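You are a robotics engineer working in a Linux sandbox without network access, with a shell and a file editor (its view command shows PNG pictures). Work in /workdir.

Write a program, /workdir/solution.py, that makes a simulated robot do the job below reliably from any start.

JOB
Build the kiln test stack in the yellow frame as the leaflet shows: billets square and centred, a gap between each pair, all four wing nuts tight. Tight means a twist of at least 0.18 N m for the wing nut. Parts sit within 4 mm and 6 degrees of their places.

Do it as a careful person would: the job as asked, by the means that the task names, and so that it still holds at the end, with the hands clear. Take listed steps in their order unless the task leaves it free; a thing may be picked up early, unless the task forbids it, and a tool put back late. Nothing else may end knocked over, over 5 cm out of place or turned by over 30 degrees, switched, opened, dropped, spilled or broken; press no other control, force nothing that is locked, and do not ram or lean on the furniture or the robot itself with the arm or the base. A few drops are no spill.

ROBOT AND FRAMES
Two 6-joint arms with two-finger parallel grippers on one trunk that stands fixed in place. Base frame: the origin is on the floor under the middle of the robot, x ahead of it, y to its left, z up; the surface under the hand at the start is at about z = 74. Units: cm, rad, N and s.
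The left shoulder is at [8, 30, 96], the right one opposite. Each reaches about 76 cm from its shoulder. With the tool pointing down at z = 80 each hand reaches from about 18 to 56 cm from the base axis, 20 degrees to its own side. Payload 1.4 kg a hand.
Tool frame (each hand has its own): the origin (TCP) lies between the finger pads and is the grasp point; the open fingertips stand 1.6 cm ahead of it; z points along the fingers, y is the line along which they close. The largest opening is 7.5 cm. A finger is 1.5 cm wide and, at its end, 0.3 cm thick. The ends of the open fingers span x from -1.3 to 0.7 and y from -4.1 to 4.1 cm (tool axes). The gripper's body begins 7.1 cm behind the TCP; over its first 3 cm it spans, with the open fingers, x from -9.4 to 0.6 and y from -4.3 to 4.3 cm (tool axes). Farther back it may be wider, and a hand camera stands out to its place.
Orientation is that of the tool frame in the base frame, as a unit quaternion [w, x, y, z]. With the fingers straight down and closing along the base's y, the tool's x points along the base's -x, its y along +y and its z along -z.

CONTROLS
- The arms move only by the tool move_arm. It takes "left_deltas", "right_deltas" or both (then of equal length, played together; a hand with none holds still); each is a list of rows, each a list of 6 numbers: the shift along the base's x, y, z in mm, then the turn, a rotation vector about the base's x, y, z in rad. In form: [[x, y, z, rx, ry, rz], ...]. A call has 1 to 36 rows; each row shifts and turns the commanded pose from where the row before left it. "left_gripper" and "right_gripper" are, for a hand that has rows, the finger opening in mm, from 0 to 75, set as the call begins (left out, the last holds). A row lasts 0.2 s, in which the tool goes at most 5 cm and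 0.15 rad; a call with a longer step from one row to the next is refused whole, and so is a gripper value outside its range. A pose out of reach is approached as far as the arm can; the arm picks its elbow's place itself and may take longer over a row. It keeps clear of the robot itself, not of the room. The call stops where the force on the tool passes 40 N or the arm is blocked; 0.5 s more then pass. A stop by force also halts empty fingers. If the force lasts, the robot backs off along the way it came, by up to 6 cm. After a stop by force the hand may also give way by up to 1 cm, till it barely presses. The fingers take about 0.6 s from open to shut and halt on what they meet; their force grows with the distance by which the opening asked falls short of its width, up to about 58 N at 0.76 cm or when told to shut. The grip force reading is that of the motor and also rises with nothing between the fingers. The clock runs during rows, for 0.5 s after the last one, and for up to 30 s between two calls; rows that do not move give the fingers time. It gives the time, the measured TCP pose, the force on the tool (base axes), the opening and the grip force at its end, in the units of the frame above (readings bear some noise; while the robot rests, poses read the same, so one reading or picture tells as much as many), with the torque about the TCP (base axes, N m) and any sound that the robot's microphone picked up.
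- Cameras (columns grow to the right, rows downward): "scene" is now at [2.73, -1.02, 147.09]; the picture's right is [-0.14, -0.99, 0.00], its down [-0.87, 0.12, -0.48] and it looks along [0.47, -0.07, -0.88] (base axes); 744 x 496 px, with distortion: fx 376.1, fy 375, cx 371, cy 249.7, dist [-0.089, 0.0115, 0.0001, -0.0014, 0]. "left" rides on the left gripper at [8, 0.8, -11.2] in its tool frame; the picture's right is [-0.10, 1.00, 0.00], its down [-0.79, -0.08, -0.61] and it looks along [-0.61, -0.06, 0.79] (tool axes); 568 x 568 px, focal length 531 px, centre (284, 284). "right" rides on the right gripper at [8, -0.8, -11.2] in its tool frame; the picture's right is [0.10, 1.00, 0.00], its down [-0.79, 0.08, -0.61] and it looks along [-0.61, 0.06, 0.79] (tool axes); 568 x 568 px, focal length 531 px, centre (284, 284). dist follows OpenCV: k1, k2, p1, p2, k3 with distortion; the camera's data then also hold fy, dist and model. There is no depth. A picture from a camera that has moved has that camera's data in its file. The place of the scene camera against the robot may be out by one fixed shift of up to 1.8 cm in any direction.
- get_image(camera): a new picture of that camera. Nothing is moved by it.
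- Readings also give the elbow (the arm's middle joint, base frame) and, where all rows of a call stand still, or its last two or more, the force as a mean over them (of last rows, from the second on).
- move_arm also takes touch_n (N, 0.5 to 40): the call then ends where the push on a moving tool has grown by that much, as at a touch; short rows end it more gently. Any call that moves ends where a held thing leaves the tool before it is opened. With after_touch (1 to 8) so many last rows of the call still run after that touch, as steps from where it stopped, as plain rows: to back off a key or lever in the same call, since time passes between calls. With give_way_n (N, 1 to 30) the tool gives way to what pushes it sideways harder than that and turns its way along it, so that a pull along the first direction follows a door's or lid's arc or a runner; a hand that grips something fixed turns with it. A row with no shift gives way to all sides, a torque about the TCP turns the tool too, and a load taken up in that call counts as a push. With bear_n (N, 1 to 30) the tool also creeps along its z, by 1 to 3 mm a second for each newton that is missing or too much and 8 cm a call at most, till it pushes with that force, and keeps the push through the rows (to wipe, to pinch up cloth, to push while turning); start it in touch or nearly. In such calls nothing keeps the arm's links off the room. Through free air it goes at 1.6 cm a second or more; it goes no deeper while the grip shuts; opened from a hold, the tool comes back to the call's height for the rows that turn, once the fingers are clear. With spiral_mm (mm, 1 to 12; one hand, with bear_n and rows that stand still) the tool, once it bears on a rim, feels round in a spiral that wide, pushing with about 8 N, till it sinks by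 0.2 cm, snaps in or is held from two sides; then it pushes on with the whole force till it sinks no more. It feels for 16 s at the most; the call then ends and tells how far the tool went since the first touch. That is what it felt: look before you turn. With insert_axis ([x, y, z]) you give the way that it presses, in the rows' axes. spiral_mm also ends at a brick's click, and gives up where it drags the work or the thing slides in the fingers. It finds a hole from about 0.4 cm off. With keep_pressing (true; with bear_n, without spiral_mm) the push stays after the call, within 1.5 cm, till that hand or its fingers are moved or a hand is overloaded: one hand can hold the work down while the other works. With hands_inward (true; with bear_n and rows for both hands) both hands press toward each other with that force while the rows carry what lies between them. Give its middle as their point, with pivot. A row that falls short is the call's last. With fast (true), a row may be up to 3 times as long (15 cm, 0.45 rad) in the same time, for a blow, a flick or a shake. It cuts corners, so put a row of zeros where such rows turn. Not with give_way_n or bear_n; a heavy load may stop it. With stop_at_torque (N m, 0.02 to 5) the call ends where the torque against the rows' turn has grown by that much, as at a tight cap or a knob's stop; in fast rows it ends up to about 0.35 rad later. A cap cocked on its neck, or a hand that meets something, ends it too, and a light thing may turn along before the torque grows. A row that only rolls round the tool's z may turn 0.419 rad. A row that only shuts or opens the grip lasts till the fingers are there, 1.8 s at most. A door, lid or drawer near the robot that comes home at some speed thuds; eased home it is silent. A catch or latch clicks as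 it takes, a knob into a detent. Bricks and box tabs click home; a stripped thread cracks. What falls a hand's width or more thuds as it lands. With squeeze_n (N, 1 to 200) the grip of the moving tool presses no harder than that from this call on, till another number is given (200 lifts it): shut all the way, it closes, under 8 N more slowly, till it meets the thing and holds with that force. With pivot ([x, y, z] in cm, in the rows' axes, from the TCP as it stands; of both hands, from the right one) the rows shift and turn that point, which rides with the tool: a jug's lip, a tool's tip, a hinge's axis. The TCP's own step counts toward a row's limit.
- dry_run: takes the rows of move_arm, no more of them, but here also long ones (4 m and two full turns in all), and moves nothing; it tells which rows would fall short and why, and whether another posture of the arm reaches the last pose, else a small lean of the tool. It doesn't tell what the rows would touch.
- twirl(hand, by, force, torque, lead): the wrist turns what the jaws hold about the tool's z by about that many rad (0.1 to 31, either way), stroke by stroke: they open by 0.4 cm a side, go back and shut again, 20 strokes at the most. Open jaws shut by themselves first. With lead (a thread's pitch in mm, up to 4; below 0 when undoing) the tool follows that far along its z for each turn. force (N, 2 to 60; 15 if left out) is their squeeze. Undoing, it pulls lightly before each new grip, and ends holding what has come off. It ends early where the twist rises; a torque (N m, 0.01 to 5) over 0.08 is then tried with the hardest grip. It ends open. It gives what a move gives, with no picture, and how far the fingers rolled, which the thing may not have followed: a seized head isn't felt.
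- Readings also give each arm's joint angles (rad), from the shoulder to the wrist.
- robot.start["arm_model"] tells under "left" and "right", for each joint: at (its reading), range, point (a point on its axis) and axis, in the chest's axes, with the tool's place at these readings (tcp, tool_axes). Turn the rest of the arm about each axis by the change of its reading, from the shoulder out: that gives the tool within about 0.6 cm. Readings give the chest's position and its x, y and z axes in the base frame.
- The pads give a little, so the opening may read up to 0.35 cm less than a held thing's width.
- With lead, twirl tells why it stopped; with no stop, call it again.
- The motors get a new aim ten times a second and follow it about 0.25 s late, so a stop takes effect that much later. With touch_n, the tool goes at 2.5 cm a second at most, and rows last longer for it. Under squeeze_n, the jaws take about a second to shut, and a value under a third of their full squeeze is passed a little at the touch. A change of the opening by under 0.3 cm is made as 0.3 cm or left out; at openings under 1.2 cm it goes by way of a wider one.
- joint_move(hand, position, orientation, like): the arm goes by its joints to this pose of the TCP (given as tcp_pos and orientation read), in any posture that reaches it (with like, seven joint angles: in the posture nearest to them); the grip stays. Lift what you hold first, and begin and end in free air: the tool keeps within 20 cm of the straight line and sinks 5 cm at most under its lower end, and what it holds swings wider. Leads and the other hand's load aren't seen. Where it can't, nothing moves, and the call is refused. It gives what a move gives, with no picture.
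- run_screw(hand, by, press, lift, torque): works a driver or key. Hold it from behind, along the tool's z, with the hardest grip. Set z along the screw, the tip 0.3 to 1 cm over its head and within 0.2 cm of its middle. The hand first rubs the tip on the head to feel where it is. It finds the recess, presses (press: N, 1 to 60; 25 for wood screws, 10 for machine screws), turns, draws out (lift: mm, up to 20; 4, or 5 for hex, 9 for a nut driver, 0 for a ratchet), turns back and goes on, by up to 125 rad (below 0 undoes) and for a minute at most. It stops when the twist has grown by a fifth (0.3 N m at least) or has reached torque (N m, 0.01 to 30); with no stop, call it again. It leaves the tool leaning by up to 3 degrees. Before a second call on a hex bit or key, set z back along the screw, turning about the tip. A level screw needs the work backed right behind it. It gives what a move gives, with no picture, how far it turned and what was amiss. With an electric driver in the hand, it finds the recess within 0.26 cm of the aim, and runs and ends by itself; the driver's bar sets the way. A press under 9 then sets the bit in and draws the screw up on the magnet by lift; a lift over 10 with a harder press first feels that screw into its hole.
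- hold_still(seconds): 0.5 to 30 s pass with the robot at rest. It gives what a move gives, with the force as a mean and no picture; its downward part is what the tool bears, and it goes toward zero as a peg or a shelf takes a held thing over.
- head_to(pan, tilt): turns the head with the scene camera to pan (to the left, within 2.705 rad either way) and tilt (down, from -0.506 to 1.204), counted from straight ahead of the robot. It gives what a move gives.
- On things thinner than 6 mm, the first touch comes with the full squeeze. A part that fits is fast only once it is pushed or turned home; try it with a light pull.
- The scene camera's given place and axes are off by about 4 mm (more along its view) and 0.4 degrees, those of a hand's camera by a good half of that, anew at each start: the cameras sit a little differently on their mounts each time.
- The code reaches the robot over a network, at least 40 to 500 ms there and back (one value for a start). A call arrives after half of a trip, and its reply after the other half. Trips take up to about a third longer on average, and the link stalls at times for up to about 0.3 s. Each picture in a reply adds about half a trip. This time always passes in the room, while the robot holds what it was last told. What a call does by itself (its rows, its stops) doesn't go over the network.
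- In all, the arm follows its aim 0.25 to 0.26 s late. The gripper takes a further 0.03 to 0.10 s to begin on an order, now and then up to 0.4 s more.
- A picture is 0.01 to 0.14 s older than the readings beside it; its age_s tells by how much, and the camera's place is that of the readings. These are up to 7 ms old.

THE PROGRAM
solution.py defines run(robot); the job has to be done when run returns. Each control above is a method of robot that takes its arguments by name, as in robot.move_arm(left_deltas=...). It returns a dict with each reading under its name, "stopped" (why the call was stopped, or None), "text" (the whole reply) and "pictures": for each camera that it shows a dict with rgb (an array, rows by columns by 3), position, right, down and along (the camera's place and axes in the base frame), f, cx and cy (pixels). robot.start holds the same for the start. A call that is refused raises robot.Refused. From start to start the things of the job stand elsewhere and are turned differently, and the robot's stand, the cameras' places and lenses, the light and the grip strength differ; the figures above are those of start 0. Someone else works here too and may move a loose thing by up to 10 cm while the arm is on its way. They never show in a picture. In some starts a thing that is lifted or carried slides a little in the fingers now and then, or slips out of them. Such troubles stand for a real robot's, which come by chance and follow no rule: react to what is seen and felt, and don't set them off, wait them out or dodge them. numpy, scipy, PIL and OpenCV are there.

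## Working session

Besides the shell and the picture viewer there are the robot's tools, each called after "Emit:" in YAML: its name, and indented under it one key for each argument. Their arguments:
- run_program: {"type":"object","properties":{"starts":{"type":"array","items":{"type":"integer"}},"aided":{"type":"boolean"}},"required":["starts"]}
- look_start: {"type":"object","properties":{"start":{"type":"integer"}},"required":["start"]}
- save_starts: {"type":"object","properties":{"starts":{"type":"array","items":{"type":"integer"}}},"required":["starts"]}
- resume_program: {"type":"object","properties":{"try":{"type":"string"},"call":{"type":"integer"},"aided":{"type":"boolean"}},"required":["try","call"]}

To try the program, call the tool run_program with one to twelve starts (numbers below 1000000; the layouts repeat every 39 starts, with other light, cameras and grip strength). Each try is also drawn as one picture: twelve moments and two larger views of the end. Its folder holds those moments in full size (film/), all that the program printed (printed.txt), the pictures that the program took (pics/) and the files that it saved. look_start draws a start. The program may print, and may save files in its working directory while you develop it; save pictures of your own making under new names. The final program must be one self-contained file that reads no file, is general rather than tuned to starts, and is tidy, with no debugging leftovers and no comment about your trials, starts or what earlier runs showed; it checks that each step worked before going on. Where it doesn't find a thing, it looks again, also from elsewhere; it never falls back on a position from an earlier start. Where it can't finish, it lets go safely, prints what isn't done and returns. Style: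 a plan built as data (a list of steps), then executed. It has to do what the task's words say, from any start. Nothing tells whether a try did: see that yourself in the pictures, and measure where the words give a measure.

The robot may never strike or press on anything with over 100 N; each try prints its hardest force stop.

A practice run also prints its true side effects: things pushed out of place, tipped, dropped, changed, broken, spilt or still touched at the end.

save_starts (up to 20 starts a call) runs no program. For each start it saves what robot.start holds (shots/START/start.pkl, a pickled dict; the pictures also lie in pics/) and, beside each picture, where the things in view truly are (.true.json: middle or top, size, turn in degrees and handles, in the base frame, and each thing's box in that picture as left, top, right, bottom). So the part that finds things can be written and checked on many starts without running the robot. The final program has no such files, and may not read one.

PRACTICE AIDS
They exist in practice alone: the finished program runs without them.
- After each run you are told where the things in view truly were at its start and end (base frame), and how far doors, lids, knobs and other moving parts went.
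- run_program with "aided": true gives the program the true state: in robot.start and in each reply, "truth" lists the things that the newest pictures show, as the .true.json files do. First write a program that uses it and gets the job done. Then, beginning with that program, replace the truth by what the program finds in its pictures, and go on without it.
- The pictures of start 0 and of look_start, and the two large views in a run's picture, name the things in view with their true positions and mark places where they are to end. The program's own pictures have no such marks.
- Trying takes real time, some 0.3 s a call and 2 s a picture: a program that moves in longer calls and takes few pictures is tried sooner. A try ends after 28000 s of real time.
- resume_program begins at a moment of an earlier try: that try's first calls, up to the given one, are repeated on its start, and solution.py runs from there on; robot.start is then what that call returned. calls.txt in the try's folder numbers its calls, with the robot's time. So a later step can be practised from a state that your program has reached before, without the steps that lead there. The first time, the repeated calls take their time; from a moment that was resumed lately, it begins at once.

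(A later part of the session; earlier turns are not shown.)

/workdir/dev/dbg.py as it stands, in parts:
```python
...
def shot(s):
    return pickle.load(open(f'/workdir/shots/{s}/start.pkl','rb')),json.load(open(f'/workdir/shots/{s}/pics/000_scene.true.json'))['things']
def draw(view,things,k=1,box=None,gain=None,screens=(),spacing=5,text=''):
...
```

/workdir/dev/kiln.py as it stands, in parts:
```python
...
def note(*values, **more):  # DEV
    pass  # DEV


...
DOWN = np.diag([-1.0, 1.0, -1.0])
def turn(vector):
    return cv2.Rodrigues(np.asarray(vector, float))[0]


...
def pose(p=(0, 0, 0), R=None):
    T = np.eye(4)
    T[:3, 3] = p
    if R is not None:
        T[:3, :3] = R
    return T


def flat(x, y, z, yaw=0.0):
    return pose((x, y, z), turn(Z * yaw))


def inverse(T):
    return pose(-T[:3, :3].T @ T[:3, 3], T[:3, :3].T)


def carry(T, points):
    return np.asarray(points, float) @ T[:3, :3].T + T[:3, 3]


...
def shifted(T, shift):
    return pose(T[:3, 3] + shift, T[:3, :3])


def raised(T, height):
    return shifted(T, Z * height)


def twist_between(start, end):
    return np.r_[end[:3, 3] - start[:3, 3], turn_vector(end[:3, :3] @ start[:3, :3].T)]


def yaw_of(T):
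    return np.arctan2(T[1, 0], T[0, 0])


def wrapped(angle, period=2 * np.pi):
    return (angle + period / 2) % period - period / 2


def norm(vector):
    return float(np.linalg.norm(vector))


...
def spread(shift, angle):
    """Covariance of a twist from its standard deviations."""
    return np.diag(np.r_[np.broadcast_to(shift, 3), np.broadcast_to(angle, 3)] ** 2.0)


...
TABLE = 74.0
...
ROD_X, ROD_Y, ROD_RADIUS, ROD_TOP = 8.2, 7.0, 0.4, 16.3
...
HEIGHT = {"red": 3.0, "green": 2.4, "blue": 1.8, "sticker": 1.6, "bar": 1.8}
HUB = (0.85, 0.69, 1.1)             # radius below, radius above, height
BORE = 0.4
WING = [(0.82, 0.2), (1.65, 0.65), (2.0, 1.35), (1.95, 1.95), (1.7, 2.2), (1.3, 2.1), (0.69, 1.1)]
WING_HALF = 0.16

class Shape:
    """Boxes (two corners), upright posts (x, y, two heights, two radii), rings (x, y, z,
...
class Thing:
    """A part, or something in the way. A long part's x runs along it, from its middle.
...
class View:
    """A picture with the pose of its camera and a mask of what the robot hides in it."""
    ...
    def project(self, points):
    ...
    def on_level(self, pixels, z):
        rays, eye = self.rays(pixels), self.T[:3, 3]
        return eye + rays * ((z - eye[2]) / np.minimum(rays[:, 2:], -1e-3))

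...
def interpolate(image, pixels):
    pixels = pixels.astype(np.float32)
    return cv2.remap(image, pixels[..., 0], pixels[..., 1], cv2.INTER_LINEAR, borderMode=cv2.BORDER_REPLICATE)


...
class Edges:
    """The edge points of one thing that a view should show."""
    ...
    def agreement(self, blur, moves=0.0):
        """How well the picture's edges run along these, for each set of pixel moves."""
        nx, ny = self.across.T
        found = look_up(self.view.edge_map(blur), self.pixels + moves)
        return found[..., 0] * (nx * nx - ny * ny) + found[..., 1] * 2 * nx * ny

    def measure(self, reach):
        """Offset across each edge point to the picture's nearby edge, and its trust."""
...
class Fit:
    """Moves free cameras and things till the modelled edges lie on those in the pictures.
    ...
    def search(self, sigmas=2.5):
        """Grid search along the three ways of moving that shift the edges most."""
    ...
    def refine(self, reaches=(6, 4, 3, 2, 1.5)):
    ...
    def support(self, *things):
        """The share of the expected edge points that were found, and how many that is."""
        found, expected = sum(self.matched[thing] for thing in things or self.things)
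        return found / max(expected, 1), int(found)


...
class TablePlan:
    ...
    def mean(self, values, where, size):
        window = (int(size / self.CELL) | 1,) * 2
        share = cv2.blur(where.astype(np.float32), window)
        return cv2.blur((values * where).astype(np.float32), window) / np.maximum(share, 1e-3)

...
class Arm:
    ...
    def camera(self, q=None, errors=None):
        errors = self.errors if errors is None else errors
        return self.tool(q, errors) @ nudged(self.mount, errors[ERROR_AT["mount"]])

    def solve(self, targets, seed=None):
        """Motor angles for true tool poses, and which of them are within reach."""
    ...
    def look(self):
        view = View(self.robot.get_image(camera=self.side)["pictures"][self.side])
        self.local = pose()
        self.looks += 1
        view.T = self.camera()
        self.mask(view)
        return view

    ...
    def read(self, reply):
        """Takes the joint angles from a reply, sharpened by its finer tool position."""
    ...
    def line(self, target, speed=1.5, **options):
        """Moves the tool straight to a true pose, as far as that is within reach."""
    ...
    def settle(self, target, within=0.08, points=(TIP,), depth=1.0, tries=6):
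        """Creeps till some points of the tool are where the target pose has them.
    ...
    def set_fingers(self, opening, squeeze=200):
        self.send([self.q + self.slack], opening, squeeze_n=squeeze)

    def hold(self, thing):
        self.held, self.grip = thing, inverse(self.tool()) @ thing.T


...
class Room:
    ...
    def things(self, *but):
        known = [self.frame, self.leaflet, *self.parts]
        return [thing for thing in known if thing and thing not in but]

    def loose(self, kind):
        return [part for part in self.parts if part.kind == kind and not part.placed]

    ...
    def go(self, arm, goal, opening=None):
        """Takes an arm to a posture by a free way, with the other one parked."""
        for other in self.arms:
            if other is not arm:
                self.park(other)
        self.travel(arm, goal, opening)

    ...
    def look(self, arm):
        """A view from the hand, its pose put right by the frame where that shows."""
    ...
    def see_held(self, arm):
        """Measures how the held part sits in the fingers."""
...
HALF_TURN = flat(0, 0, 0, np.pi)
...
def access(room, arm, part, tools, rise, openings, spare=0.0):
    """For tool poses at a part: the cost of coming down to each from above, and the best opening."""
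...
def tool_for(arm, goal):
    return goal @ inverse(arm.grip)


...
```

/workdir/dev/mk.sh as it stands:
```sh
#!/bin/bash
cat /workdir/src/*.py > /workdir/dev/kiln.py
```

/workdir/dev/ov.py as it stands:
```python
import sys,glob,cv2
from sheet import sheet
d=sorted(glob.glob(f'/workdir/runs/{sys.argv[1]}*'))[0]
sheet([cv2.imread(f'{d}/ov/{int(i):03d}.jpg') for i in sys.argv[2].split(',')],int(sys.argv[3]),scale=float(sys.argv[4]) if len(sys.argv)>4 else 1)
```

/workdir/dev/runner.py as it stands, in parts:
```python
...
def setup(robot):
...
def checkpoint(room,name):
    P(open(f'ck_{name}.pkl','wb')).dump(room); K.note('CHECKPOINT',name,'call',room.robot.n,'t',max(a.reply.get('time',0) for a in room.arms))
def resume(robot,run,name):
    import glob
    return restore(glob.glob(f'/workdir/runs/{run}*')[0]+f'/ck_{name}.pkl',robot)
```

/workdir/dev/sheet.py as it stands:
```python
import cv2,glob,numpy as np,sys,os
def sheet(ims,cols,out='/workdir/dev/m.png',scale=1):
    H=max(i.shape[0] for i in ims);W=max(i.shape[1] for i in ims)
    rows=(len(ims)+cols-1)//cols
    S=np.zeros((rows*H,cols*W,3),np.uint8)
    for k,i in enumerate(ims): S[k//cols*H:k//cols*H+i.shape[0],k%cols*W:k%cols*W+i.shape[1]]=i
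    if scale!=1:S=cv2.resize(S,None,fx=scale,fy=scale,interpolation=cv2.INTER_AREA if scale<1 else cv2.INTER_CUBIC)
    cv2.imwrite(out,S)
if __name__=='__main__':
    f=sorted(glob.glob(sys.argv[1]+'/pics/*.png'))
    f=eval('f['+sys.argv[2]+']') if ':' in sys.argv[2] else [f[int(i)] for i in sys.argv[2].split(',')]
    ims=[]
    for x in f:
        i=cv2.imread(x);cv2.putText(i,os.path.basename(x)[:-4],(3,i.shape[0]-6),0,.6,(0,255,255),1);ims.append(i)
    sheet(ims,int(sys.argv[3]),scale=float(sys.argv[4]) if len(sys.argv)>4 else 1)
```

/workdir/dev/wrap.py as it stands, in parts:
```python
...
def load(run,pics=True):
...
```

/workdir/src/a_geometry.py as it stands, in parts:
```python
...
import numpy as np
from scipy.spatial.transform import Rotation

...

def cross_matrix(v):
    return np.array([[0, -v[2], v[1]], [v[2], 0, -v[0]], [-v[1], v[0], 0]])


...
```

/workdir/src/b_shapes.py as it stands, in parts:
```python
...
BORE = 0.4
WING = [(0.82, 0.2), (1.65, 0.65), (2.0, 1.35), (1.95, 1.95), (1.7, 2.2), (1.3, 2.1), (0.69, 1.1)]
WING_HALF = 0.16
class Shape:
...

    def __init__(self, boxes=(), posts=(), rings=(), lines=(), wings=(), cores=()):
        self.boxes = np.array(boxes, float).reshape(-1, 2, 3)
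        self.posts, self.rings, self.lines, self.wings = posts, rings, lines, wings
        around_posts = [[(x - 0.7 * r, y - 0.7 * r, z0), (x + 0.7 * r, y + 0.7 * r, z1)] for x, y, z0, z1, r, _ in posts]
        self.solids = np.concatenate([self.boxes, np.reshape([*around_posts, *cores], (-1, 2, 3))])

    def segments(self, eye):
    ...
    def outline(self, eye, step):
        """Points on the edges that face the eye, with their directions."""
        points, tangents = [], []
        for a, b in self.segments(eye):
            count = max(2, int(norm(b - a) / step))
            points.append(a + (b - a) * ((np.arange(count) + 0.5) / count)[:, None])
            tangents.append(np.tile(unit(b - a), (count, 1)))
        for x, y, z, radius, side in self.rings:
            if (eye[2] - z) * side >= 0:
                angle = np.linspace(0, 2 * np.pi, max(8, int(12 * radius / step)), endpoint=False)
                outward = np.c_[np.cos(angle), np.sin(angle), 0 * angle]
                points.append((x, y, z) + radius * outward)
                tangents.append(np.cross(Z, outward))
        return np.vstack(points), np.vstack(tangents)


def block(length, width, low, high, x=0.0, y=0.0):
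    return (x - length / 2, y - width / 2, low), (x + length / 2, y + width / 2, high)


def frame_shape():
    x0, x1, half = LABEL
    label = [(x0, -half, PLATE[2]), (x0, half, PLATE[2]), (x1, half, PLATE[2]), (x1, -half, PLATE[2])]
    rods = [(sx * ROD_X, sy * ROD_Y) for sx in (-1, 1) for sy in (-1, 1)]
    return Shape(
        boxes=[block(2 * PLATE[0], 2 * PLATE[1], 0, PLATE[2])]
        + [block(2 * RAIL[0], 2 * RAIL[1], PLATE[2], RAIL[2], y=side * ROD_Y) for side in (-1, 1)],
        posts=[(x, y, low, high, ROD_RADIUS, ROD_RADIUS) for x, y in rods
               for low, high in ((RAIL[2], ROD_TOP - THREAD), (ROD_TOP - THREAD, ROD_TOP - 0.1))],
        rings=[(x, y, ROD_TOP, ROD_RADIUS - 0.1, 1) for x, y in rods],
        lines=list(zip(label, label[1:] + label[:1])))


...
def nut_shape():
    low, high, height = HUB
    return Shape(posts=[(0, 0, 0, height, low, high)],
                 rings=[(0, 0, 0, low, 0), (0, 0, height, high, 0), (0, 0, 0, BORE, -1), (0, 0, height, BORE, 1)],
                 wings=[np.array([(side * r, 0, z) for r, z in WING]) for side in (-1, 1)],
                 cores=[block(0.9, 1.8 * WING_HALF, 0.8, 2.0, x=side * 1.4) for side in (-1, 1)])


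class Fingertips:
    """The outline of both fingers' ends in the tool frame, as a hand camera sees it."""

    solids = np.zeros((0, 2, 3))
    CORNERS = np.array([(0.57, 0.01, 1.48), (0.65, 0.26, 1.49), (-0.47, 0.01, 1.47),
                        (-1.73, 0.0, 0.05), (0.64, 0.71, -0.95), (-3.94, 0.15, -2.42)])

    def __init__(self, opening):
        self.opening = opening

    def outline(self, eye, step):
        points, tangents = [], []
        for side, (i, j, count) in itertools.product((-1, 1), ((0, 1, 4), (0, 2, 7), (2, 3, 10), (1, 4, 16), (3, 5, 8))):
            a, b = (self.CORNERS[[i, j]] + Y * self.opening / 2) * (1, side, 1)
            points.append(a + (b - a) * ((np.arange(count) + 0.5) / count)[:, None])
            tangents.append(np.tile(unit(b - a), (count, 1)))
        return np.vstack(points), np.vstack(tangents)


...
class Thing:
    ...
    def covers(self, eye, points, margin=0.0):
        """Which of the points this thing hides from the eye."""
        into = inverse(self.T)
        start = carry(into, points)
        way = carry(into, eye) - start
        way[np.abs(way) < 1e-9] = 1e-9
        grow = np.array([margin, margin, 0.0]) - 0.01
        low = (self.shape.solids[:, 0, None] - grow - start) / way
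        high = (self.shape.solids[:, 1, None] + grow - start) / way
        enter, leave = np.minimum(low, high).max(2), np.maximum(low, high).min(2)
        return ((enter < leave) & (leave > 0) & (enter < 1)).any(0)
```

View /workdir/dev/m.png

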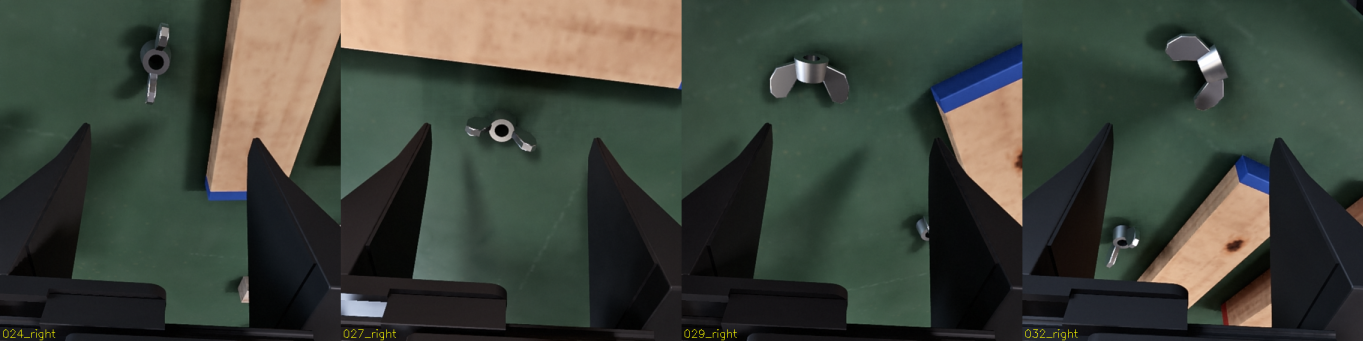

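```bash
cd /workdir/dev; python - <<'E'
import cv2,numpy as np
from sheet import sheet
P='../runs/007_start0/pics/'
ims=[]
for f,(x,y) in (('024',(260,105)),('027',(267,220)),('029',(213,130)),('032',(290,115))):
    im=cv2.imread(P+f+'_right.png')[y-80:y+80,x-80:x+80]
    ims.append(cv2.resize(im,None,fx=2.4,fy=2.4,interpolation=cv2.INTER_CUBIC))
sheet(ims,4)
E
```

```text
(no output)
```

View /workdir/dev/m.png

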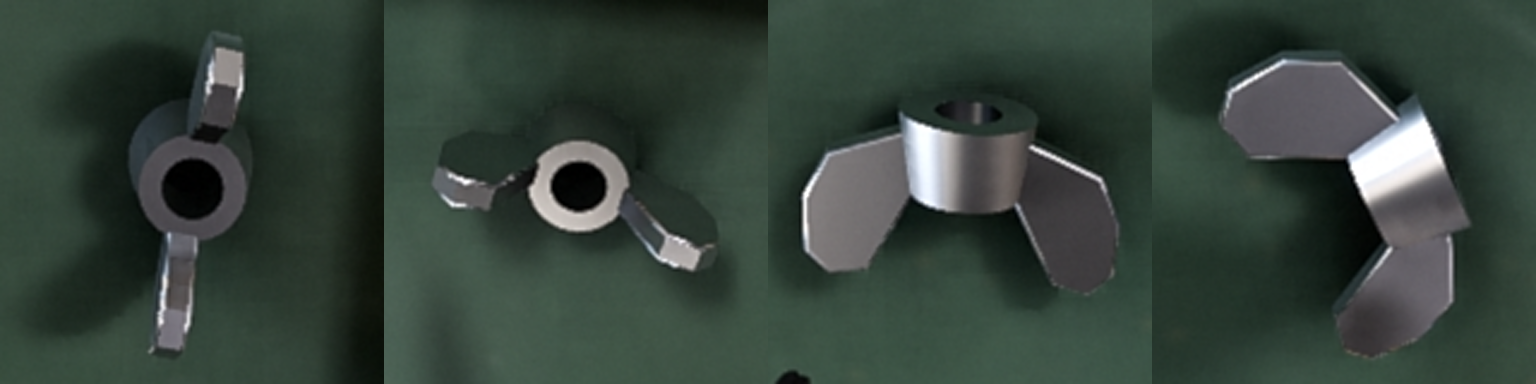

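```bash
cd /workdir/dev; tail -12 p7.out; cat > n1.py <<'E'
from dbg import *
P='../runs/007_start0/pics/'
def pic(f):
    j=json.load(open(P+f+'_right.json')); j['rgb']=cv2.imread(P+f+'_right.png')[...,::-1].copy(); return j
j=pic('029'); print({k:v for k,v in j.items() if k!='rgb'})
import collections
c=collections.Counter(); rows=[]
FR=pickle.load(open('FR.pkl','rb'))
for s in range(39):
    S,tr=shot(s); seen={}
    for cam in('scene','left','right'):
        for t in json.load(open(f'/workdir/shots/{s}/pics/000_{cam}.true.json'))['things']:
            if 'nut' in t['name']: seen[tuple(t['centre'])]=t
    for t in seen.values(): c[(t['tilt'],t['centre'][2])]+=1
    print(s,[(t['centre'][0],t['centre'][1],'L' if t['tilt'] else 'U',round(min(np.hypot(t['centre'][0]-6,t['centre'][1]-y) for y in(-30,30)))) for t in seen.values()])
print(c)
E
python n1.py
```

```text
25 [ 38 -20] 13s  rR rR4 sR sR4 gR gL5 sR4 s[d34][y2]R5 bR bL4 bR b[d34][y2]R4
26 [48 -5] 17s  rR rL sR s[y0]R3 gR4 gL4 s[d34]L s[d62]R bR bL b[d34]R b[d52][d34]R
27 [38  0] 11s  rL rR sL sR gL gR sL sR bL4 bR4 bR b[y9]R
28 [33 -5] 12s  rR5 r[y2]R sR sR gL g[y0]R sL sL bL4 bR4 bL bR3
29 [ 38 -10] 10s  rL rR sL sR gR gL sL sR bR3 bL bL bR
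30 [33 -5] 15s  rR7 r[y0]R sR sR g[y2]R g[y2]L sL sL bR4 bL4 bR bR3
31 [ 43 -15] 13s  rR rL sR sR5 gR gL4 sL s[y2]R3 bR bL bR5 b[d52][y2]R4
32 [ 43 -15] 14s  rR rL sR sR4 gR gL4 s[d34]L s[d34][y2]R4 bR bL bR b[d34]R
33 [ 43 -10] 18s  rR rL sR s[y2]R4 gR gL s[y9]R s[d34][y2]R4 bR bL b[y7]L b[d45]R
34 [ 38 -10] 9s  rR rR5 sL sR gR4 gL sL sR4 bR bL4 bR bR4
35 [38  5] 10s  rL rR5 sL sR gL3 gR3 sR8 s[d34]L bL3 bR bR b[d45]R
36 [ 38 -10] 10s  rR rR4 sL sR gR gL sL sR bL bR bR5 b[y9]R3
{'position': [18.74, -51.85, 91.03], 'right': [0.3946, 0.9189, 0.0042], 'down': [0.7298, -0.3162, 0.6062], 'along': [0.5584, -0.2362, -0.7953], 'f': 530.9, 'cx': 284.0, 'cy': 284.0, 'age_s': 0.019}
0 [(27.3, 35.6, 'L', 22), (52.9, 36.2, 'L', 47), (24.2, -54.9, 'L', 31), (38.5, -52.4, 'U', 39)]
1 [(36.0, 34.1, 'L', 30), (43.5, 28.6, 'U', 38), (33.3, -59.4, 'L', 40)]
2 [(28.0, 55.3, 'U', 34), (34.3, 55.9, 'U', 38), (27.9, -26.2, 'U', 22), (52.7, -33.4, 'U', 47)]
3 [(56.4, 42.5, 'L', 52), (45.9, 37.1, 'U', 41), (36.9, -48.6, 'L', 36), (49.0, -52.5, 'L', 49)]
4 [(23.3, 39.8, 'L', 20), (42.1, 36.6, 'L', 37), (27.6, -50.6, 'L', 30), (39.0, -47.6, 'U', 37)]
5 [(36.9, 53.3, 'U', 39), (52.6, 43.9, 'U', 49), (27.8, -36.5, 'L', 23), (55.2, -35.4, 'L', 49)]
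6 [(35.2, 37.2, 'L', 30), (42.9, 41.0, 'L', 39), (46.9, -51.8, 'U', 46), (34.2, -47.9, 'L', 33)]
7 [(28.6, 32.3, 'L', 23), (50.5, 30.7, 'L', 45), (37.2, -61.4, 'L', 44)]
8 [(37.1, 25.2, 'U', 31), (51.5, 15.2, 'U', 48), (34.1, -66.1, 'L', 46)]
9 [(33.9, 30.0, 'U', 28), (48.9, 30.8, 'U', 43), (23.7, -61.5, 'L', 36), (32.6, -58.7, 'L', 39)]
10 [(25.4, 38.1, 'U', 21), (26.3, 42.1, 'U', 24), (37.3, -49.6, 'L', 37)]
11 [(33.5, 42.7, 'U', 30), (49.6, 46.4, 'U', 47), (38.9, -40.8, 'U', 35), (55.1, -44.8, 'U', 51)]
12 [(40.4, 37.3, 'U', 35), (42.1, 42.2, 'U', 38), (46.9, -52.7, 'L', 47), (38.2, -49.7, 'U', 38)]
13 [(27.7, 36.9, 'L', 23), (33.6, 31.3, 'L', 28), (34.1, -56.3, 'L', 38), (41.6, -52.7, 'L', 42)]
14 [(41.2, 39.2, 'L', 36), (48.4, 34.4, 'U', 43), (50.5, -58.1, 'L', 53), (33.0, -54.6, 'U', 37)]
15 [(41.3, 31.1, 'L', 35), (54.4, 28.7, 'U', 48), (40.8, -58.9, 'L', 45), (53.8, -51.3, 'L', 52)]
16 [(22.8, 29.8, 'U', 17), (39.0, 28.2, 'L', 33), (26.1, -62.9, 'L', 39), (32.2, -59.6, 'L', 40)]
17 [(28.8, 30.2, 'L', 23), (35.0, 32.6, 'U', 29), (31.4, -62.3, 'U', 41), (28.3, -57.9, 'L', 36)]
18 [(23.7, 44.8, 'L', 23), (47.2, 44.8, 'U', 44), (23.8, -45.5, 'U', 24), (45.1, -45.3, 'U', 42)]
19 [(28.3, 33.8, 'U', 23), (48.4, 29.7, 'U', 42), (40.6, -57.8, 'L', 44), (34.3, -57.4, 'L', 39)]
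20 [(33.1, 30.0, 'U', 27), (52.4, 33.7, 'U', 47), (33.5, -49.9, 'L', 34), (42.9, -54.2, 'U', 44)]
21 [(30.2, 55.6, 'L', 35), (49.7, 52.0, 'U', 49), (40.2, -37.9, 'U', 35), (53.8, -35.1, 'L', 48)]
22 [(30.2, 33.9, 'U', 25), (42.2, 32.3, 'L', 36), (33.1, -55.8, 'U', 37), (32.3, -50.9, 'L', 34)]
23 [(36.9, 34.0, 'U', 31), (51.1, 35.4, 'U', 45), (38.5, -53.2, 'U', 40)]
24 [(36.3, 39.6, 'U', 32), (48.6, 42.6, 'U', 44), (34.3, -52.2, 'U', 36), (44.0, -51.5, 'L', 44)]
25 [(32.7, 25.3, 'U', 27), (46.7, 20.0, 'U', 42), (28.1, -64.0, 'L', 41), (44.4, -67.1, 'L', 53)]
26 [(32.6, 38.7, 'L', 28), (38.8, 40.1, 'L', 34), (38.3, -49.0, 'L', 37), (44.7, -50.3, 'L', 44)]
27 [(34.8, 41.7, 'L', 31), (40.5, 43.6, 'L', 37), (28.0, -40.3, 'L', 24), (50.8, -44.9, 'U', 47)]
28 [(35.3, 41.6, 'U', 32), (21.5, 40.8, 'U', 19), (26.2, -46.7, 'U', 26), (41.4, -51.6, 'U', 41)]
29 [(28.4, 36.7, 'U', 23), (38.6, 34.3, 'L', 33), (32.8, -57.0, 'L', 38), (39.4, -58.6, 'L', 44)]
30 [(23.0, 37.9, 'U', 19), (35.6, 36.7, 'U', 30), (29.4, -52.4, 'U', 32), (47.3, -34.3, 'L', 42)]
31 [(36.1, 32.0, 'L', 30), (48.5, 32.6, 'U', 43), (47.0, -63.0, 'U', 53), (37.8, -62.5, 'U', 45)]
32 [(35.8, 30.3, 'L', 30), (47.1, 29.2, 'U', 41), (33.3, -59.9, 'U', 40), (50.4, -59.5, 'U', 53)]
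33 [(29.5, 35.7, 'U', 24), (39.6, 33.8, 'U', 34), (31.4, -51.4, 'U', 33), (38.4, -55.6, 'L', 41)]
34 [(35.2, 39.5, 'L', 31), (31.8, 30.7, 'U', 26), (32.0, -56.4, 'U', 37), (54.3, -48.1, 'L', 52)]
35 [(22.2, 46.8, 'U', 23), (35.1, 49.4, 'U', 35), (29.2, -42.2, 'L', 26), (36.7, -38.5, 'L', 32)]
36 [(33.3, 33.3, 'U', 27), (47.5, 31.9, 'U', 42), (25.1, -55.8, 'U', 32), (41.8, -56.1, 'L', 44)]
37 [(48.3, 44.7, 'L', 45), (39.4, 40.8, 'U', 35), (35.6, -49.7, 'L', 36), (49.4, -53.6, 'L', 49)]
38 [(22.4, 48.7, 'L', 25), (40.2, 50.3, 'L', 40), (24.3, -36.3, 'U', 19), (41.0, -38.5, 'L', 36)]
Counter({(0, 75.1): 77, (90, 74.8): 74})
```

```bash
cd /workdir/dev; cat > n2.py <<'E'
from dbg import *
P='../runs/007_start0/pics/'
def pic(f):
    j=json.load(open(P+f+'_right.json')); j['rgb']=cv2.imread(P+f+'_right.png')[...,::-1].copy(); return j
def lying(x,y,yaw): return flat(x,y,TABLE+HUB[0],yaw)@pose(R=turn(X*np.pi/2))
if __name__=='__main__':
  ims=[]
  for f,px in(('029',(213,130)),('032',(290,115))):
    v=View(pic(f)); c=v.on_level([px],75)[0]; best=None
    for yaw in np.arange(0,6.28,.2):
        T=lying(c[0],c[1],yaw)@pose((0,0,-1.1)); n=Thing('nut',T)
        fit=Fit([v],[n],{n:spread((.4,.4,.01),(.001,.001,.1))},spacing=3).search().refine()
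        if not best or fit.support()[1]>best[0]: best=fit.support()[1],n
    n=best[1]; fit=Fit([v],[n],{n:spread((.4,.4,.8),(.08,.08,.1))},spacing=2).refine().refine()
    print(fit.support(),n.T)
    k=150; gx,gz=np.meshgrid(np.arange(-2.4,2.4,1/k),np.arange(2.6,-.4,-1/k))
    side=np.sign(n.T[2,1])
    G=carry(n.T,np.dstack([gx,0*gx+side*WING_HALF,gz]))
    im=np.clip(interpolate(v.rgb,v.project(G))[...,::-1]*1.4,0,255).astype(np.uint8).copy()
    for x in np.arange(-2,2.1,.5): cv2.line(im,(int((x+2.4)*k),0),(int((x+2.4)*k),999),(0,160,160),1)
    for z in np.arange(0,2.6,.5): cv2.line(im,(0,int((2.6-z)*k)),(999,int((2.6-z)*k)),(0,160,160),1)
    for s in(-1,1):
        for r,z in WING: cv2.circle(im,(int((s*r+2.4)*k),int((2.6-z)*k)),3,(0,0,255),-1)
    ims.append(im)
  sheet(ims,2)
E
python n2.py
```

```text
(np.float64(0.768172888015717), 391) [[  0.51   0.01   0.86  22.67]
 [  0.86   0.07  -0.51 -55.62]
 [ -0.06   1.     0.02  75.22]
 [  0.     0.     0.     1.  ]]
(np.float64(0.75), 312) [[  0.51  -0.08   0.86  23.08]
 [  0.86  -0.03  -0.51 -55.2 ]
 [  0.06   1.     0.06  74.55]
 [  0.     0.     0.     1.  ]]
```

View /workdir/dev/m.png

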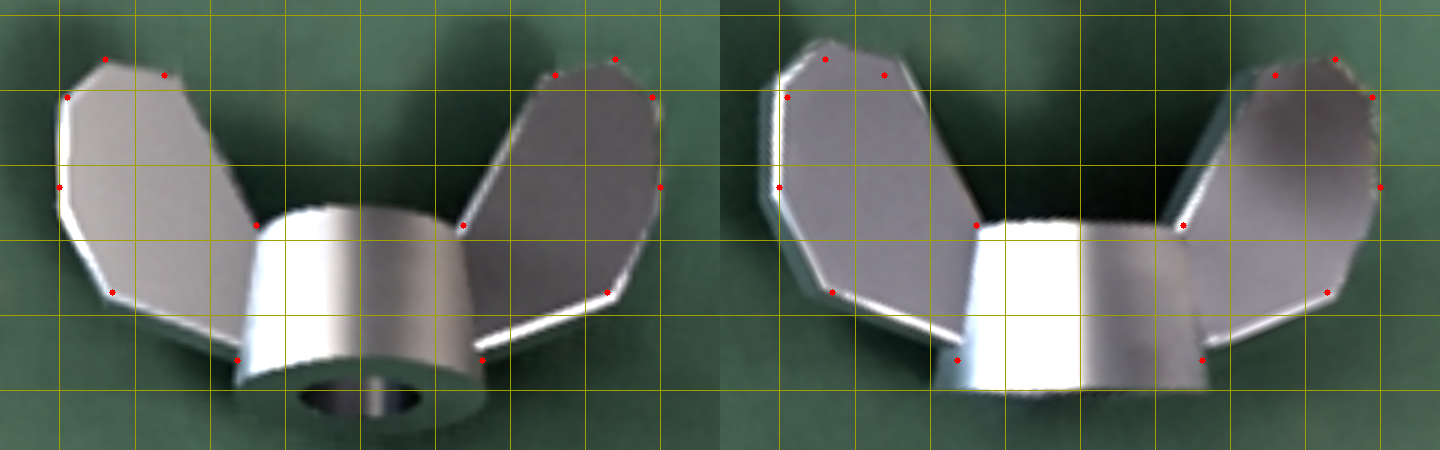

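```bash
cd /workdir; python - <<'E'
p='src/b_shapes.py'; s=open(p).read()
s=s.replace("WING = [(0.82, 0.2), (1.65, 0.65), (2.0, 1.35), (1.95, 1.95), (1.7, 2.2), (1.3, 2.1), (0.69, 1.1)]","WING = [(0.81, 0.27), (1.7, 0.6), (2.0, 1.25), (2.0, 1.9), (1.7, 2.2), (1.22, 2.1), (0.69, 1.07)]")
open(p,'w').write(s)
E
cat > src/j_nuts.py <<'E'
# ---------------------------------------------------------------- taking up the wing nuts

WING_END = np.array([0, 0, 1.57])       # midway between the flat ends of the wings
PINCH = np.array([0.0, 0, 1.0])         # where the pads hold those ends, tool frame
NUT_SPAN = 4.0
ON_SIDE = pose((0, 1.1, HUB[0]), turn(X * np.pi / 2))


def is_upright(nut):
    return nut.T[2, 2] > 0.9


def spot_nut(view, place, others, radius=2.5):
    """The nut that best explains the edges near a place on the table, and how well it does."""
    line = np.arange(-radius, radius + 0.01, 0.1)
    shifts = np.stack(np.meshgrid(line, line), -1).reshape(-1, 2)
    guesses = []
    for rest, period in ((pose(), np.pi), (ON_SIDE, 2 * np.pi)):
        found = []
        for yaw in np.arange(0, period, np.pi / 16):
            nut = Thing("nut", flat(*place[:2], TABLE, yaw) @ rest)
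            edges = Edges(view, nut, others, 6)
            if len(edges.points) > 15:
                scores = edges.agreement(2, np.einsum("nij,gj->gni", edges.motion[..., :2], shifts, optimize=True)).mean(1)
                nut.T = shifted(nut.T, (*shifts[scores.argmax()], 0))
                found.append((scores.max(), nut))
        guesses += sorted(found, key=lambda guess: -guess[0])[:3]
    best = 0.0, None
    for _, nut in guesses:
        freedom = spread((0.25, 0.25, 0.3), (0, 0, 0.12)) + rocking(nut)
        Fit([view], [nut], {nut: freedom}, others, spacing=3).search(2).refine()
        edges = Edges(view, nut, others, 3)
        score = edges.agreement(1).sum() / max(len(edges.points), 120)
        best = max(best, (score, nut), key=lambda guess: guess[0])
    return best


def rocking(nut):
    """Covariance of a resting nut's lean: on its side it can roll till a wing touches."""
    axis = np.r_[0, 0, 0, nut.T[:3, 2]] * (not is_upright(nut))
    return np.outer(axis, axis) * 0.08 ** 2


def nut_grip(pitch):
    """The tool pose, in a nut's frame, that holds it by the ends of its wings."""
    R = turn(Z * np.pi / 2) @ turn(-Y * pitch) @ DOWN
    return pose(WING_END - R @ PINCH, R)


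E
bash dev/mk.sh; cd dev; cat > n3.py <<'E'
from n2 import *
ims=[]
for f,px in (('024',(260,105)),('027',(267,220)),('029',(213,130)),('032',(290,115))):
    v=View(pic(f)); c=v.on_level([px],75)[0]+(1,-1,0); t=time.time()
    sc,n=spot_nut(v,c,[]); print(sc,n.T[:3,3],np.degrees(yaw_of(n.T)),is_upright(n),time.time()-t)
    ims.append(draw(v,[n],2,(px[0]-80,px[1]-80,px[0]+80,px[1]+80),spacing=3))
    print('none',spot_nut(v,c+(0,6,0),[])[0],spot_nut(v,c+(0,-6,0),[])[0])
sheet(ims,4)
E
python n3.py
```

```text
0.5032210817258506 [ 38.33 -53.41  74.19] 174.72256991611198 True 0.679410457611084
none 0.29863983741873246 0.08464592430075762
0.45456485037553296 [ 38.15 -53.52  74.05] 172.27434533074606 True 0.5907590389251709
none 0.10951777690054224 0.059030696628419276
0.4767010014311488 [ 22.68 -55.64  75.18] 59.44015432657049 False 0.6412732601165771
none 0.2672632646274691 0.24633799113739507
0.5720498329435147 [ 22.99 -55.3   75.02] 59.61400534878041 False 0.8027918338775635
none 0.2583257649954369 0.060114847706616285
```

View /workdir/dev/m.png

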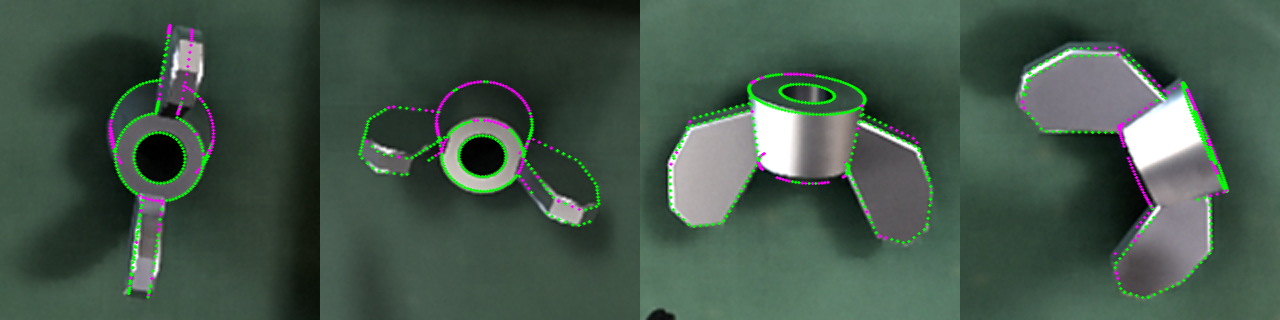

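```bash
cd /workdir; python - <<'E'
p='src/b_shapes.py'; s=open(p).read()
s=s.replace('''    def __init__(self, boxes=(), posts=(), rings=(), lines=(), wings=(), cores=()):
        self.boxes = np.array(boxes, float).reshape(-1, 2, 3)
        self.posts, self.rings, self.lines, self.wings = posts, rings, lines, wings
        around_posts = [[(x - 0.7 * r, y - 0.7 * r, z0), (x + 0.7 * r, y + 0.7 * r, z1)] for x, y, z0, z1, r, _ in posts]
        self.solids = np.concatenate([self.boxes, np.reshape([*around_posts, *cores], (-1, 2, 3))])
''','''    def __init__(self, boxes=(), posts=(), rings=(), lines=(), wings=()):
        self.boxes = np.array(boxes, float).reshape(-1, 2, 3)
        self.posts, self.rings, self.lines, self.wings = posts, rings, lines, wings
        bodies = [list(itertools.product(*box.T)) for box in self.boxes]
        bodies += [np.vstack([(x, y, z0) + r0 * circle(12), (x, y, z1) + r1 * circle(12)]) for x, y, z0, z1, r0, r1 in posts]
        bodies += [np.vstack([wing - WING_HALF * Y, wing + WING_HALF * Y]) for wing in wings]
        self.solids = np.array([(np.min(body, 0), np.max(body, 0)) for body in bodies])
        self.hulls = [np.unique(ConvexHull(body).equations.round(5), axis=0) for body in bodies]
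''')
s=s.replace('''                angle = np.linspace(0, 2 * np.pi, max(8, int(12 * radius / step)), endpoint=False)
                outward = np.c_[np.cos(angle), np.sin(angle), 0 * angle]
''','''                outward = circle(max(8, int(9 * radius / step)))
''')
s=s.replace('''for side in (-1, 1)],
                 cores=[block(0.9, 1.8 * WING_HALF, 0.8, 2.0, x=side * 1.4) for side in (-1, 1)])''','''for side in (-1, 1)])''')
s=s.replace('''    solids = np.zeros((0, 2, 3))
''','''    hulls = ()
''')
a=s.index("        way = carry(into, eye) - start"); b=s.index("\n\n\n",a) if "\n\n\n" in s[a:] else len(s)
s=s[:a]+'''        way = carry(into, eye) - start
        hidden = np.zeros(len(points), bool)
        for planes in self.shape.hulls:
            normals = planes[:, :3].T
            outside = start @ normals + planes[:, 3] + 0.01 - margin * (1 - np.abs(normals[2]))
            rate = way @ normals
            crossing = -outside / np.where(np.abs(rate) < 1e-9, 1e-9, rate)
            enter, leave = np.where(rate <= -1e-9, crossing, 0).max(1), np.where(rate > -1e-9, crossing, 1).min(1)
            hidden |= np.maximum(enter, 0) < leave
        return hidden'''+s[b:]
open(p,'w').write(s)
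p='src/a_geometry.py'; s=open(p).read()
s=s.replace("from scipy.spatial.transform import Rotation","from scipy.spatial import ConvexHull\nfrom scipy.spatial.transform import Rotation")
s=s.replace('''def cross_matrix(v):''','''def heading(angles):
    return np.stack([np.cos(angles), np.sin(angles), np.zeros_like(angles)], -1)


def circle(count):
    return heading(np.arange(count) * 2 * np.pi / count)


def cross_matrix(v):''')
open(p,'w').write(s)
E
tail -c 900 src/b_shapes.py; bash dev/mk.sh; cd dev; cat > n4.py <<'E'
from n2 import *
from scipy.optimize import minimize
data=[]
for f,px in (('024',(260,105)),('027',(267,220)),('029',(213,130)),('032',(290,115))):
    v=View(pic(f)); c=v.on_level([px],75)[0]
    sc,n=spot_nut(v,c,[]); data.append((v,n,px)); print(sc)
def setp(p):
    K.HUB=tuple(p[:3]); K.WING_HALF=p[3]; K.BORE=p[4]
    for v,n,_ in data: n.shape=K.nut_shape()
def cost(p):
    setp(p); tot=0
    for v,n,_ in data:
        Fit([v],[n],{n:spread(.2,.03)},spacing=2).refine((3,2,1.5))
        e=Edges(v,n,[],2); o,t=e.measure(2); tot+=(t*np.exp(-o**2/1.0)).mean()
    return -tot/len(data)
p=np.array([.85,.69,1.1,.16,.4]); best=cost(p)
for st in(.04,.02,.02,.01,.01):
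    for i in range(5):
        for s in(-1,1):
            q=p.copy(); q[i]+=s*st; c=cost(q)
            if c<best: best,p=c,q
    print(p,best)
cost(p)
sheet([draw(v,[n],2,(px[0]-80,px[1]-80,px[0]+80,px[1]+80),spacing=3) for v,n,px in data],4)
E
python n4.py
```

```text
 inside = np.minimum(outside.max(-1), 0)
            nearest = np.minimum(nearest, np.sqrt((np.maximum(outside, 0) ** 2).sum(-1)) + inside)
        return nearest

    def covers(self, eye, points, margin=0.0):
        """Which of the points this thing hides from the eye."""
        into = inverse(self.T)
        start = carry(into, points)
        way = carry(into, eye) - start
        hidden = np.zeros(len(points), bool)
        for planes in self.shape.hulls:
            normals = planes[:, :3].T
            outside = start @ normals + planes[:, 3] + 0.01 - margin * (1 - np.abs(normals[2]))
            rate = way @ normals
            crossing = -outside / np.where(np.abs(rate) < 1e-9, 1e-9, rate)
            enter, leave = np.where(rate <= -1e-9, crossing, 0).max(1), np.where(rate > -1e-9, crossing, 1).min(1)
            hidden |= np.maximum(enter, 0) < leave
        return hidden


0.48278664074858524
0.4837800266697997
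0.5213978781571187
0.593770009220865
[0.85 0.73 1.1  0.2  0.4 ] -0.6459446219985969
[0.87 0.73 1.08 0.2  0.4 ] -0.6512457059028302
[0.87 0.73 1.06 0.2  0.42] -0.668056977164106
[0.87 0.72 1.05 0.21 0.41] -0.6989246222986285
[0.87 0.72 1.04 0.22 0.41] -0.7009973834466984
```

View /workdir/dev/m.png

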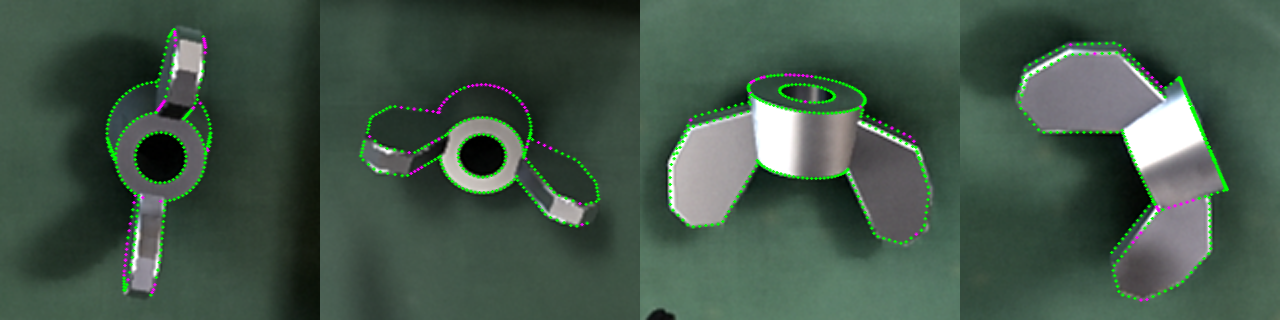

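```bash
cd /workdir; sed -i 's/^HUB = (0.85, 0.69, 1.1) /HUB = (0.86, 0.71, 1.04)/; s/^BORE = 0.4$/BORE = 0.41/; s/^WING_HALF = 0.16/WING_HALF = 0.2/; s/(1.22, 2.1), (0.69, 1.07)\]/(1.22, 2.1), (0.71, 1.04)]/; s/^WING = \[(0.81, 0.27)/WING = [(0.82, 0.27)/' src/b_shapes.py
cat >> src/j_nuts.py <<'E'
def measure_nut(room, arm, nut):
    """Finds how a nut lies that shows to the hand's camera. Tells whether it is there."""
    view = room.look(arm)
    others = room.things(nut)
    score, seen = spot_nut(view, nut.T[:3, 3] + nut.T[:3, 2], others)
    note("nut", score, *((seen.T[:3, 3], np.degrees(yaw_of(seen.T)), is_upright(seen)) if seen else ()), view=view, things=[seen])
    if score < 0.33:
        return False
    eye, rest = view.T[:3, 3], TABLE + (0 if is_upright(seen) else HUB[0])
    seen.T[:3, 3] = eye + (seen.T[:3, 3] - eye) * (rest - eye[2]) / (seen.T[2, 3] - eye[2])
    nut.T, nut.shape = seen.T, seen.shape
    arm.fit(view, [nut], {nut: spread((0.2, 0.2, 0.02), (0, 0, 0.03)) + rocking(nut)}, others, 0.4)
    note("nut", nut.T[:3, 3], np.degrees(yaw_of(nut.T)), view=view, things=[nut])
    return True


E
bash dev/mk.sh
cat > solution.py <<'E'
import sys; sys.path.insert(0,'/workdir/dev')
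import kiln as K, runner as R, traceback
from kiln import *
def run(robot):
    robot=R.setup(robot); note=K.note
    room=R.resume(robot,'016','11')
    try:
        arm=room.arms[1]
        nut=min(room.loose('nut'),key=lambda n:norm(n.T[:2,3]-(39,-52)))
        bearing=np.arctan2(*(nut.T[:3,3]-arm.points[0])[1::-1])
        room.go(arm,arm.solve(pose(nut.T[:3,3]+Z*6.5,turn(Z*bearing)@DOWN))[0],5.5)
        measure_nut(room,arm,nut)
        opts=[way@nut_grip(0.0) for way in (pose(),HALF_TURN)]
        c,_=access(room,arm,nut,[nut.T@g for g in opts],4.5,[5.2]); note(c)
        g=opts[c.argmin()]
        room.go(arm,arm.solve(raised(nut.T@g,3.5))[0],5.2)
        y0=yaw_of(nut.T)
        measure_nut(room,arm,nut)
        if abs(wrapped(yaw_of(nut.T)-y0))>1.5: nut.T=nut.T@HALF_TURN
        tool=nut.T@g
        arm.line(raised(tool,1.5)); arm.settle(raised(tool,1.5),0.15,depth=.3,tries=3)
        arm.line(tool); arm.settle(tool,0.12,tries=3)
        arm.set_fingers(0,30); note('closed',arm.opening,arm.force,arm.reply['right_finger_force'])
        arm.hold(nut); arm.line(raised(arm.tool(),4))
        room.see_held(arm)
        rod=carry(room.frame.T,(-ROD_X,-ROD_Y,ROD_TOP))
        bearing=np.arctan2(*(rod-arm.points[0])[1::-1])
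        N=flat(*rod,bearing+0.9)@inverse(pose(R=arm.grip[:3,:3].T@DOWN.T)) if 0 else None
        yaw=bearing+0.9-(np.arctan2(-arm.tool()[0,1],arm.tool()[1,1])-yaw_of(nut.T))
        N=flat(*rod,yaw)
        room.go(arm,arm.solve(raised(tool_for(arm,N),3))[0])
        room.see_held(arm)
        arm.line(raised(tool_for(arm,N),1)); room.see_held(arm)
        arm.settle(raised(tool_for(arm,N),0.4),0.06,carry(arm.grip,[(0,0,0)]),depth=.3); room.see_held(arm)
        note('off',twist_between(N,nut.T),arm.q)
        room.N=N
        R.checkpoint(room,'over')
    except Exception:
        print(traceback.format_exc()[-600:])
E
```

```text
(no output)
```

Emit:
resume_program:
  try: "016_start39"
  call: 325

```text
start 39: the program ran to its end; ended at 621 s after 2 calls; force stops 0; side effects: none; picture: runs/017_start39/film.png
truly, at the start (base frame, cm): red-ended billet middle [32.0, 7.5, 75.5], turned 10.0 degrees; red-ended billet middle [34.4, -36.1, 75.5], turned 1.0 degrees; drilled sticker middle [48.9, 15.4, 74.8], turned -2.0 degrees; drilled sticker middle [51.6, -31.9, 74.8], turned -158.0 degrees; green-ended billet middle [31.9, -26.4, 75.2], turned -2.0 degrees; green-ended billet middle [33.9, 25.5, 75.2], turned 12.0 degrees; drilled sticker middle [65.3, 19.7, 74.8], turned -108.0 degrees; drilled sticker middle [61.2, -32.6, 74.8], turned -2.0 degrees; blue-ended billet middle [35.0, 16.1, 74.9], turned 0.0 degrees; blue-ended billet middle [37.5, -46.1, 74.9], turned 3.0 degrees; clamp bar middle [53.5, -10.7, 74.9], turned 3.0 degrees; clamp bar middle [60.6, -4.3, 74.9], turned -3.0 degrees; wing nut middle [27.3, 35.6, 74.8], turned -12.0 degrees; wing nut middle [52.9, 36.2, 74.8], turned -112.0 degrees; wing nut middle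 [24.2, -54.9, 74.8], turned 59.0 degrees; wing nut middle [38.5, -52.4, 75.1], turned -8.0 degrees
truly, at the end (base frame, cm): red-ended billet middle [34.3, -9.9, 78.1], turned -90.0 degrees; drilled sticker middle [38.0, -2.9, 80.4], turned 90.0 degrees; drilled sticker middle [37.9, -17.0, 80.4], turned -90.0 degrees; green-ended billet middle [41.7, -10.5, 82.4], turned 90.0 degrees; green-ended billet middle [34.3, -9.8, 82.4], turned -90.0 degrees; drilled sticker middle [38.1, -3.0, 84.4], turned -90.0 degrees; drilled sticker middle [37.9, -17.0, 84.4], turned -90.0 degrees; blue-ended billet middle [34.2, -10.0, 86.1], turned -90.0 degrees; blue-ended billet middle [41.7, -10.1, 86.1], turned 90.0 degrees; clamp bar middle [38.0, -2.9, 87.9], turned -90.0 degrees; clamp bar middle [38.0, -17.1, 87.9], turned 90.0 degrees; wing nut middle [27.3, 35.6, 74.8], turned -12.0 degrees; wing nut middle [52.9, 36.2, 74.8], turned -112.0 degrees; wing nut middle [24.2, -54.9, 74.8], turned 59.0 degrees; wing nut middle [38.5, -52.4, 75.1], turned -8.0 degrees; steel tray middle [35.0, 81.0, 75.2], turned -90.0 degrees
, nut.T[:3, 3] + nut.T[:3, 2], others)
                  ~~~~~~~~^^^^^^^^^^^^^^^^^^^^^^^^^^^^^^^^^^^^^^^^^^^
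  File "/workdir/dev/kiln.py", line 1653, in spot_nut
    edges = Edges(view, nut, others, 6)
  File "/workdir/dev/kiln.py", line 368, in __init__
    keep[keep] = ~other.covers(eye, points[keep], 0.0 if other is thing else 0.08)
                  ~~~~~~~~~~~~^^^^^^^^^^^^^^^^^^^^^^^^^^^^^^^^^^^^^^^^^^^^^^^^^^^^
  File "/workdir/dev/kiln.py", line 258, in covers
    for planes in self.shape.hulls:
                  ^^^^^^^^^^^^^^^^
AttributeError: 'Shape' object has no attribute 'hulls'
```

```bash
cd /workdir; cat >> dev/runner.py <<'E'
_resume=resume
def resume(robot,run,name):
    room=_resume(robot,run,name)
    if room.leaflet and not hasattr(room.leaflet.shape,'hulls'): room.leaflet.shape=K.Shape(boxes=room.leaflet.shape.boxes)
    return room
E
```

```text
(no output)
```

Emit:
resume_program:
  try: "016_start39"
  call: 325

```text
start 39: the program ran to its end; ended at 647 s after 18 calls; force stops 0; side effects: stack nut4 is still touched; picture: runs/018_start39/film.png
truly, at the start (base frame, cm): red-ended billet middle [32.0, 7.5, 75.5], turned 10.0 degrees; red-ended billet middle [34.4, -36.1, 75.5], turned 1.0 degrees; drilled sticker middle [48.9, 15.4, 74.8], turned -2.0 degrees; drilled sticker middle [51.6, -31.9, 74.8], turned -158.0 degrees; green-ended billet middle [31.9, -26.4, 75.2], turned -2.0 degrees; green-ended billet middle [33.9, 25.5, 75.2], turned 12.0 degrees; drilled sticker middle [65.3, 19.7, 74.8], turned -108.0 degrees; drilled sticker middle [61.2, -32.6, 74.8], turned -2.0 degrees; blue-ended billet middle [35.0, 16.1, 74.9], turned 0.0 degrees; blue-ended billet middle [37.5, -46.1, 74.9], turned 3.0 degrees; clamp bar middle [53.5, -10.7, 74.9], turned 3.0 degrees; clamp bar middle [60.6, -4.3,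 74.9], turned -3.0 degrees; wing nut middle [27.3, 35.6, 74.8], turned -12.0 degrees; wing nut middle [52.9, 36.2, 74.8], turned -112.0 degrees; wing nut middle [24.2, -54.9, 74.8], turned 59.0 degrees; wing nut middle [38.5, -52.4, 75.1], turned -8.0 degrees
truly, at the end (base frame, cm): red-ended billet middle [34.3, -9.9, 78.1], turned -90.0 degrees; red-ended billet middle [41.7, -10.2, 78.1], turned 90.0 degrees; drilled sticker middle [38.0, -2.9, 80.4], turned 90.0 degrees; drilled sticker middle [37.9, -17.0, 80.4], turned -90.0 degrees; green-ended billet middle [41.7, -10.5, 82.4], turned 90.0 degrees; green-ended billet middle [34.3, -9.8, 82.4], turned -90.0 degrees; drilled sticker middle [38.1, -3.0, 84.4], turned -90.0 degrees; drilled sticker middle [37.9, -17.0, 84.4], turned -90.0 degrees; blue-ended billet middle [34.2, -10.0, 86.1], turned -90.0 degrees; blue-ended billet middle [41.7, -10.1, 86.1], turned 90.0 degrees; clamp bar middle [38.0, -2.9, 87.9], turned -90.0 degrees; clamp bar middle [38.0, -17.1, 87.9], turned 90.0 degrees; wing nut middle [27.3, 35.6, 74.8], turned -12.0 degrees; wing nut middle [52.9, 36.2, 74.8], turned -112.0 degrees; wing nut middle [24.2, -54.9, 74.8], turned 59.0 degrees; wing nut middle [29.8, -17.1, 91.9], turned 169.0 degrees
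```

```bash
cd /workdir; cat runs/018*/notes.txt | cut -c1-170
```

```text
2 nut 0.58 [39.27 -53.26 74.03] -8.32 True <1>
2 fit right (nut) 0.95 137 0.01 [-0.00 -0.00 -0.00 | 0.0 0.0 0.0]
2 nut [39.28 -53.27 74.00] -8.31 <2>
2 [1.30 0.00]
4 nut 0.62 [39.27 -53.36 74.04] -8.45 True <3>
4 fit right (nut) 0.91 129 0.01 [-0.00 -0.00 -0.00 | 0.0 0.0 0.0]
4 nut [39.26 -53.38 74.00] -8.57 <4>
5 settle 0 0.02
7 settle 1 0.09
8 closed 3.91 [-0.80 0.10 0.60] 27.20
10 held nut (0.94 120) [0.13 -0.02 0.03 | -0.3 -1.2 -0.1] <5>
13 fit right (frame) 0.88 158 0.20 [-0.00 0.00 -0.01 | -0.0 0.0 0.0]
13 held nut (0.93 118) [0.00 -0.01 -0.01 | -0.0 0.0 0.0] <6>
15 fit right (frame) 0.86 145 0.72 [-0.02 -0.02 -0.01 | -0.0 0.0 0.0]
15 held nut (0.94 118) [0.00 0.00 0.01 | -0.1 -0.2 0.1] <7>
17 settle 2 0.05
18 fit right (frame) 0.91 161 1.52 [-0.03 -0.01 -0.01 | -0.0 0.1 0.0]
18 held nut (0.90 114) [0.00 0.00 -0.01 | 0.0 -0.1 0.1] <8>
18 off [-0.00 -0.05 0.38 | 0.2 0.3 0.4] [0.65 0.11 1.89 | 63.2 92.4 -42.5]
18 CHECKPOINT over call 18 t 646.90
```

```bash
cd /workdir/dev; python ov.py 018 4,6,8 3 0.85
```

```text
(no output)
```

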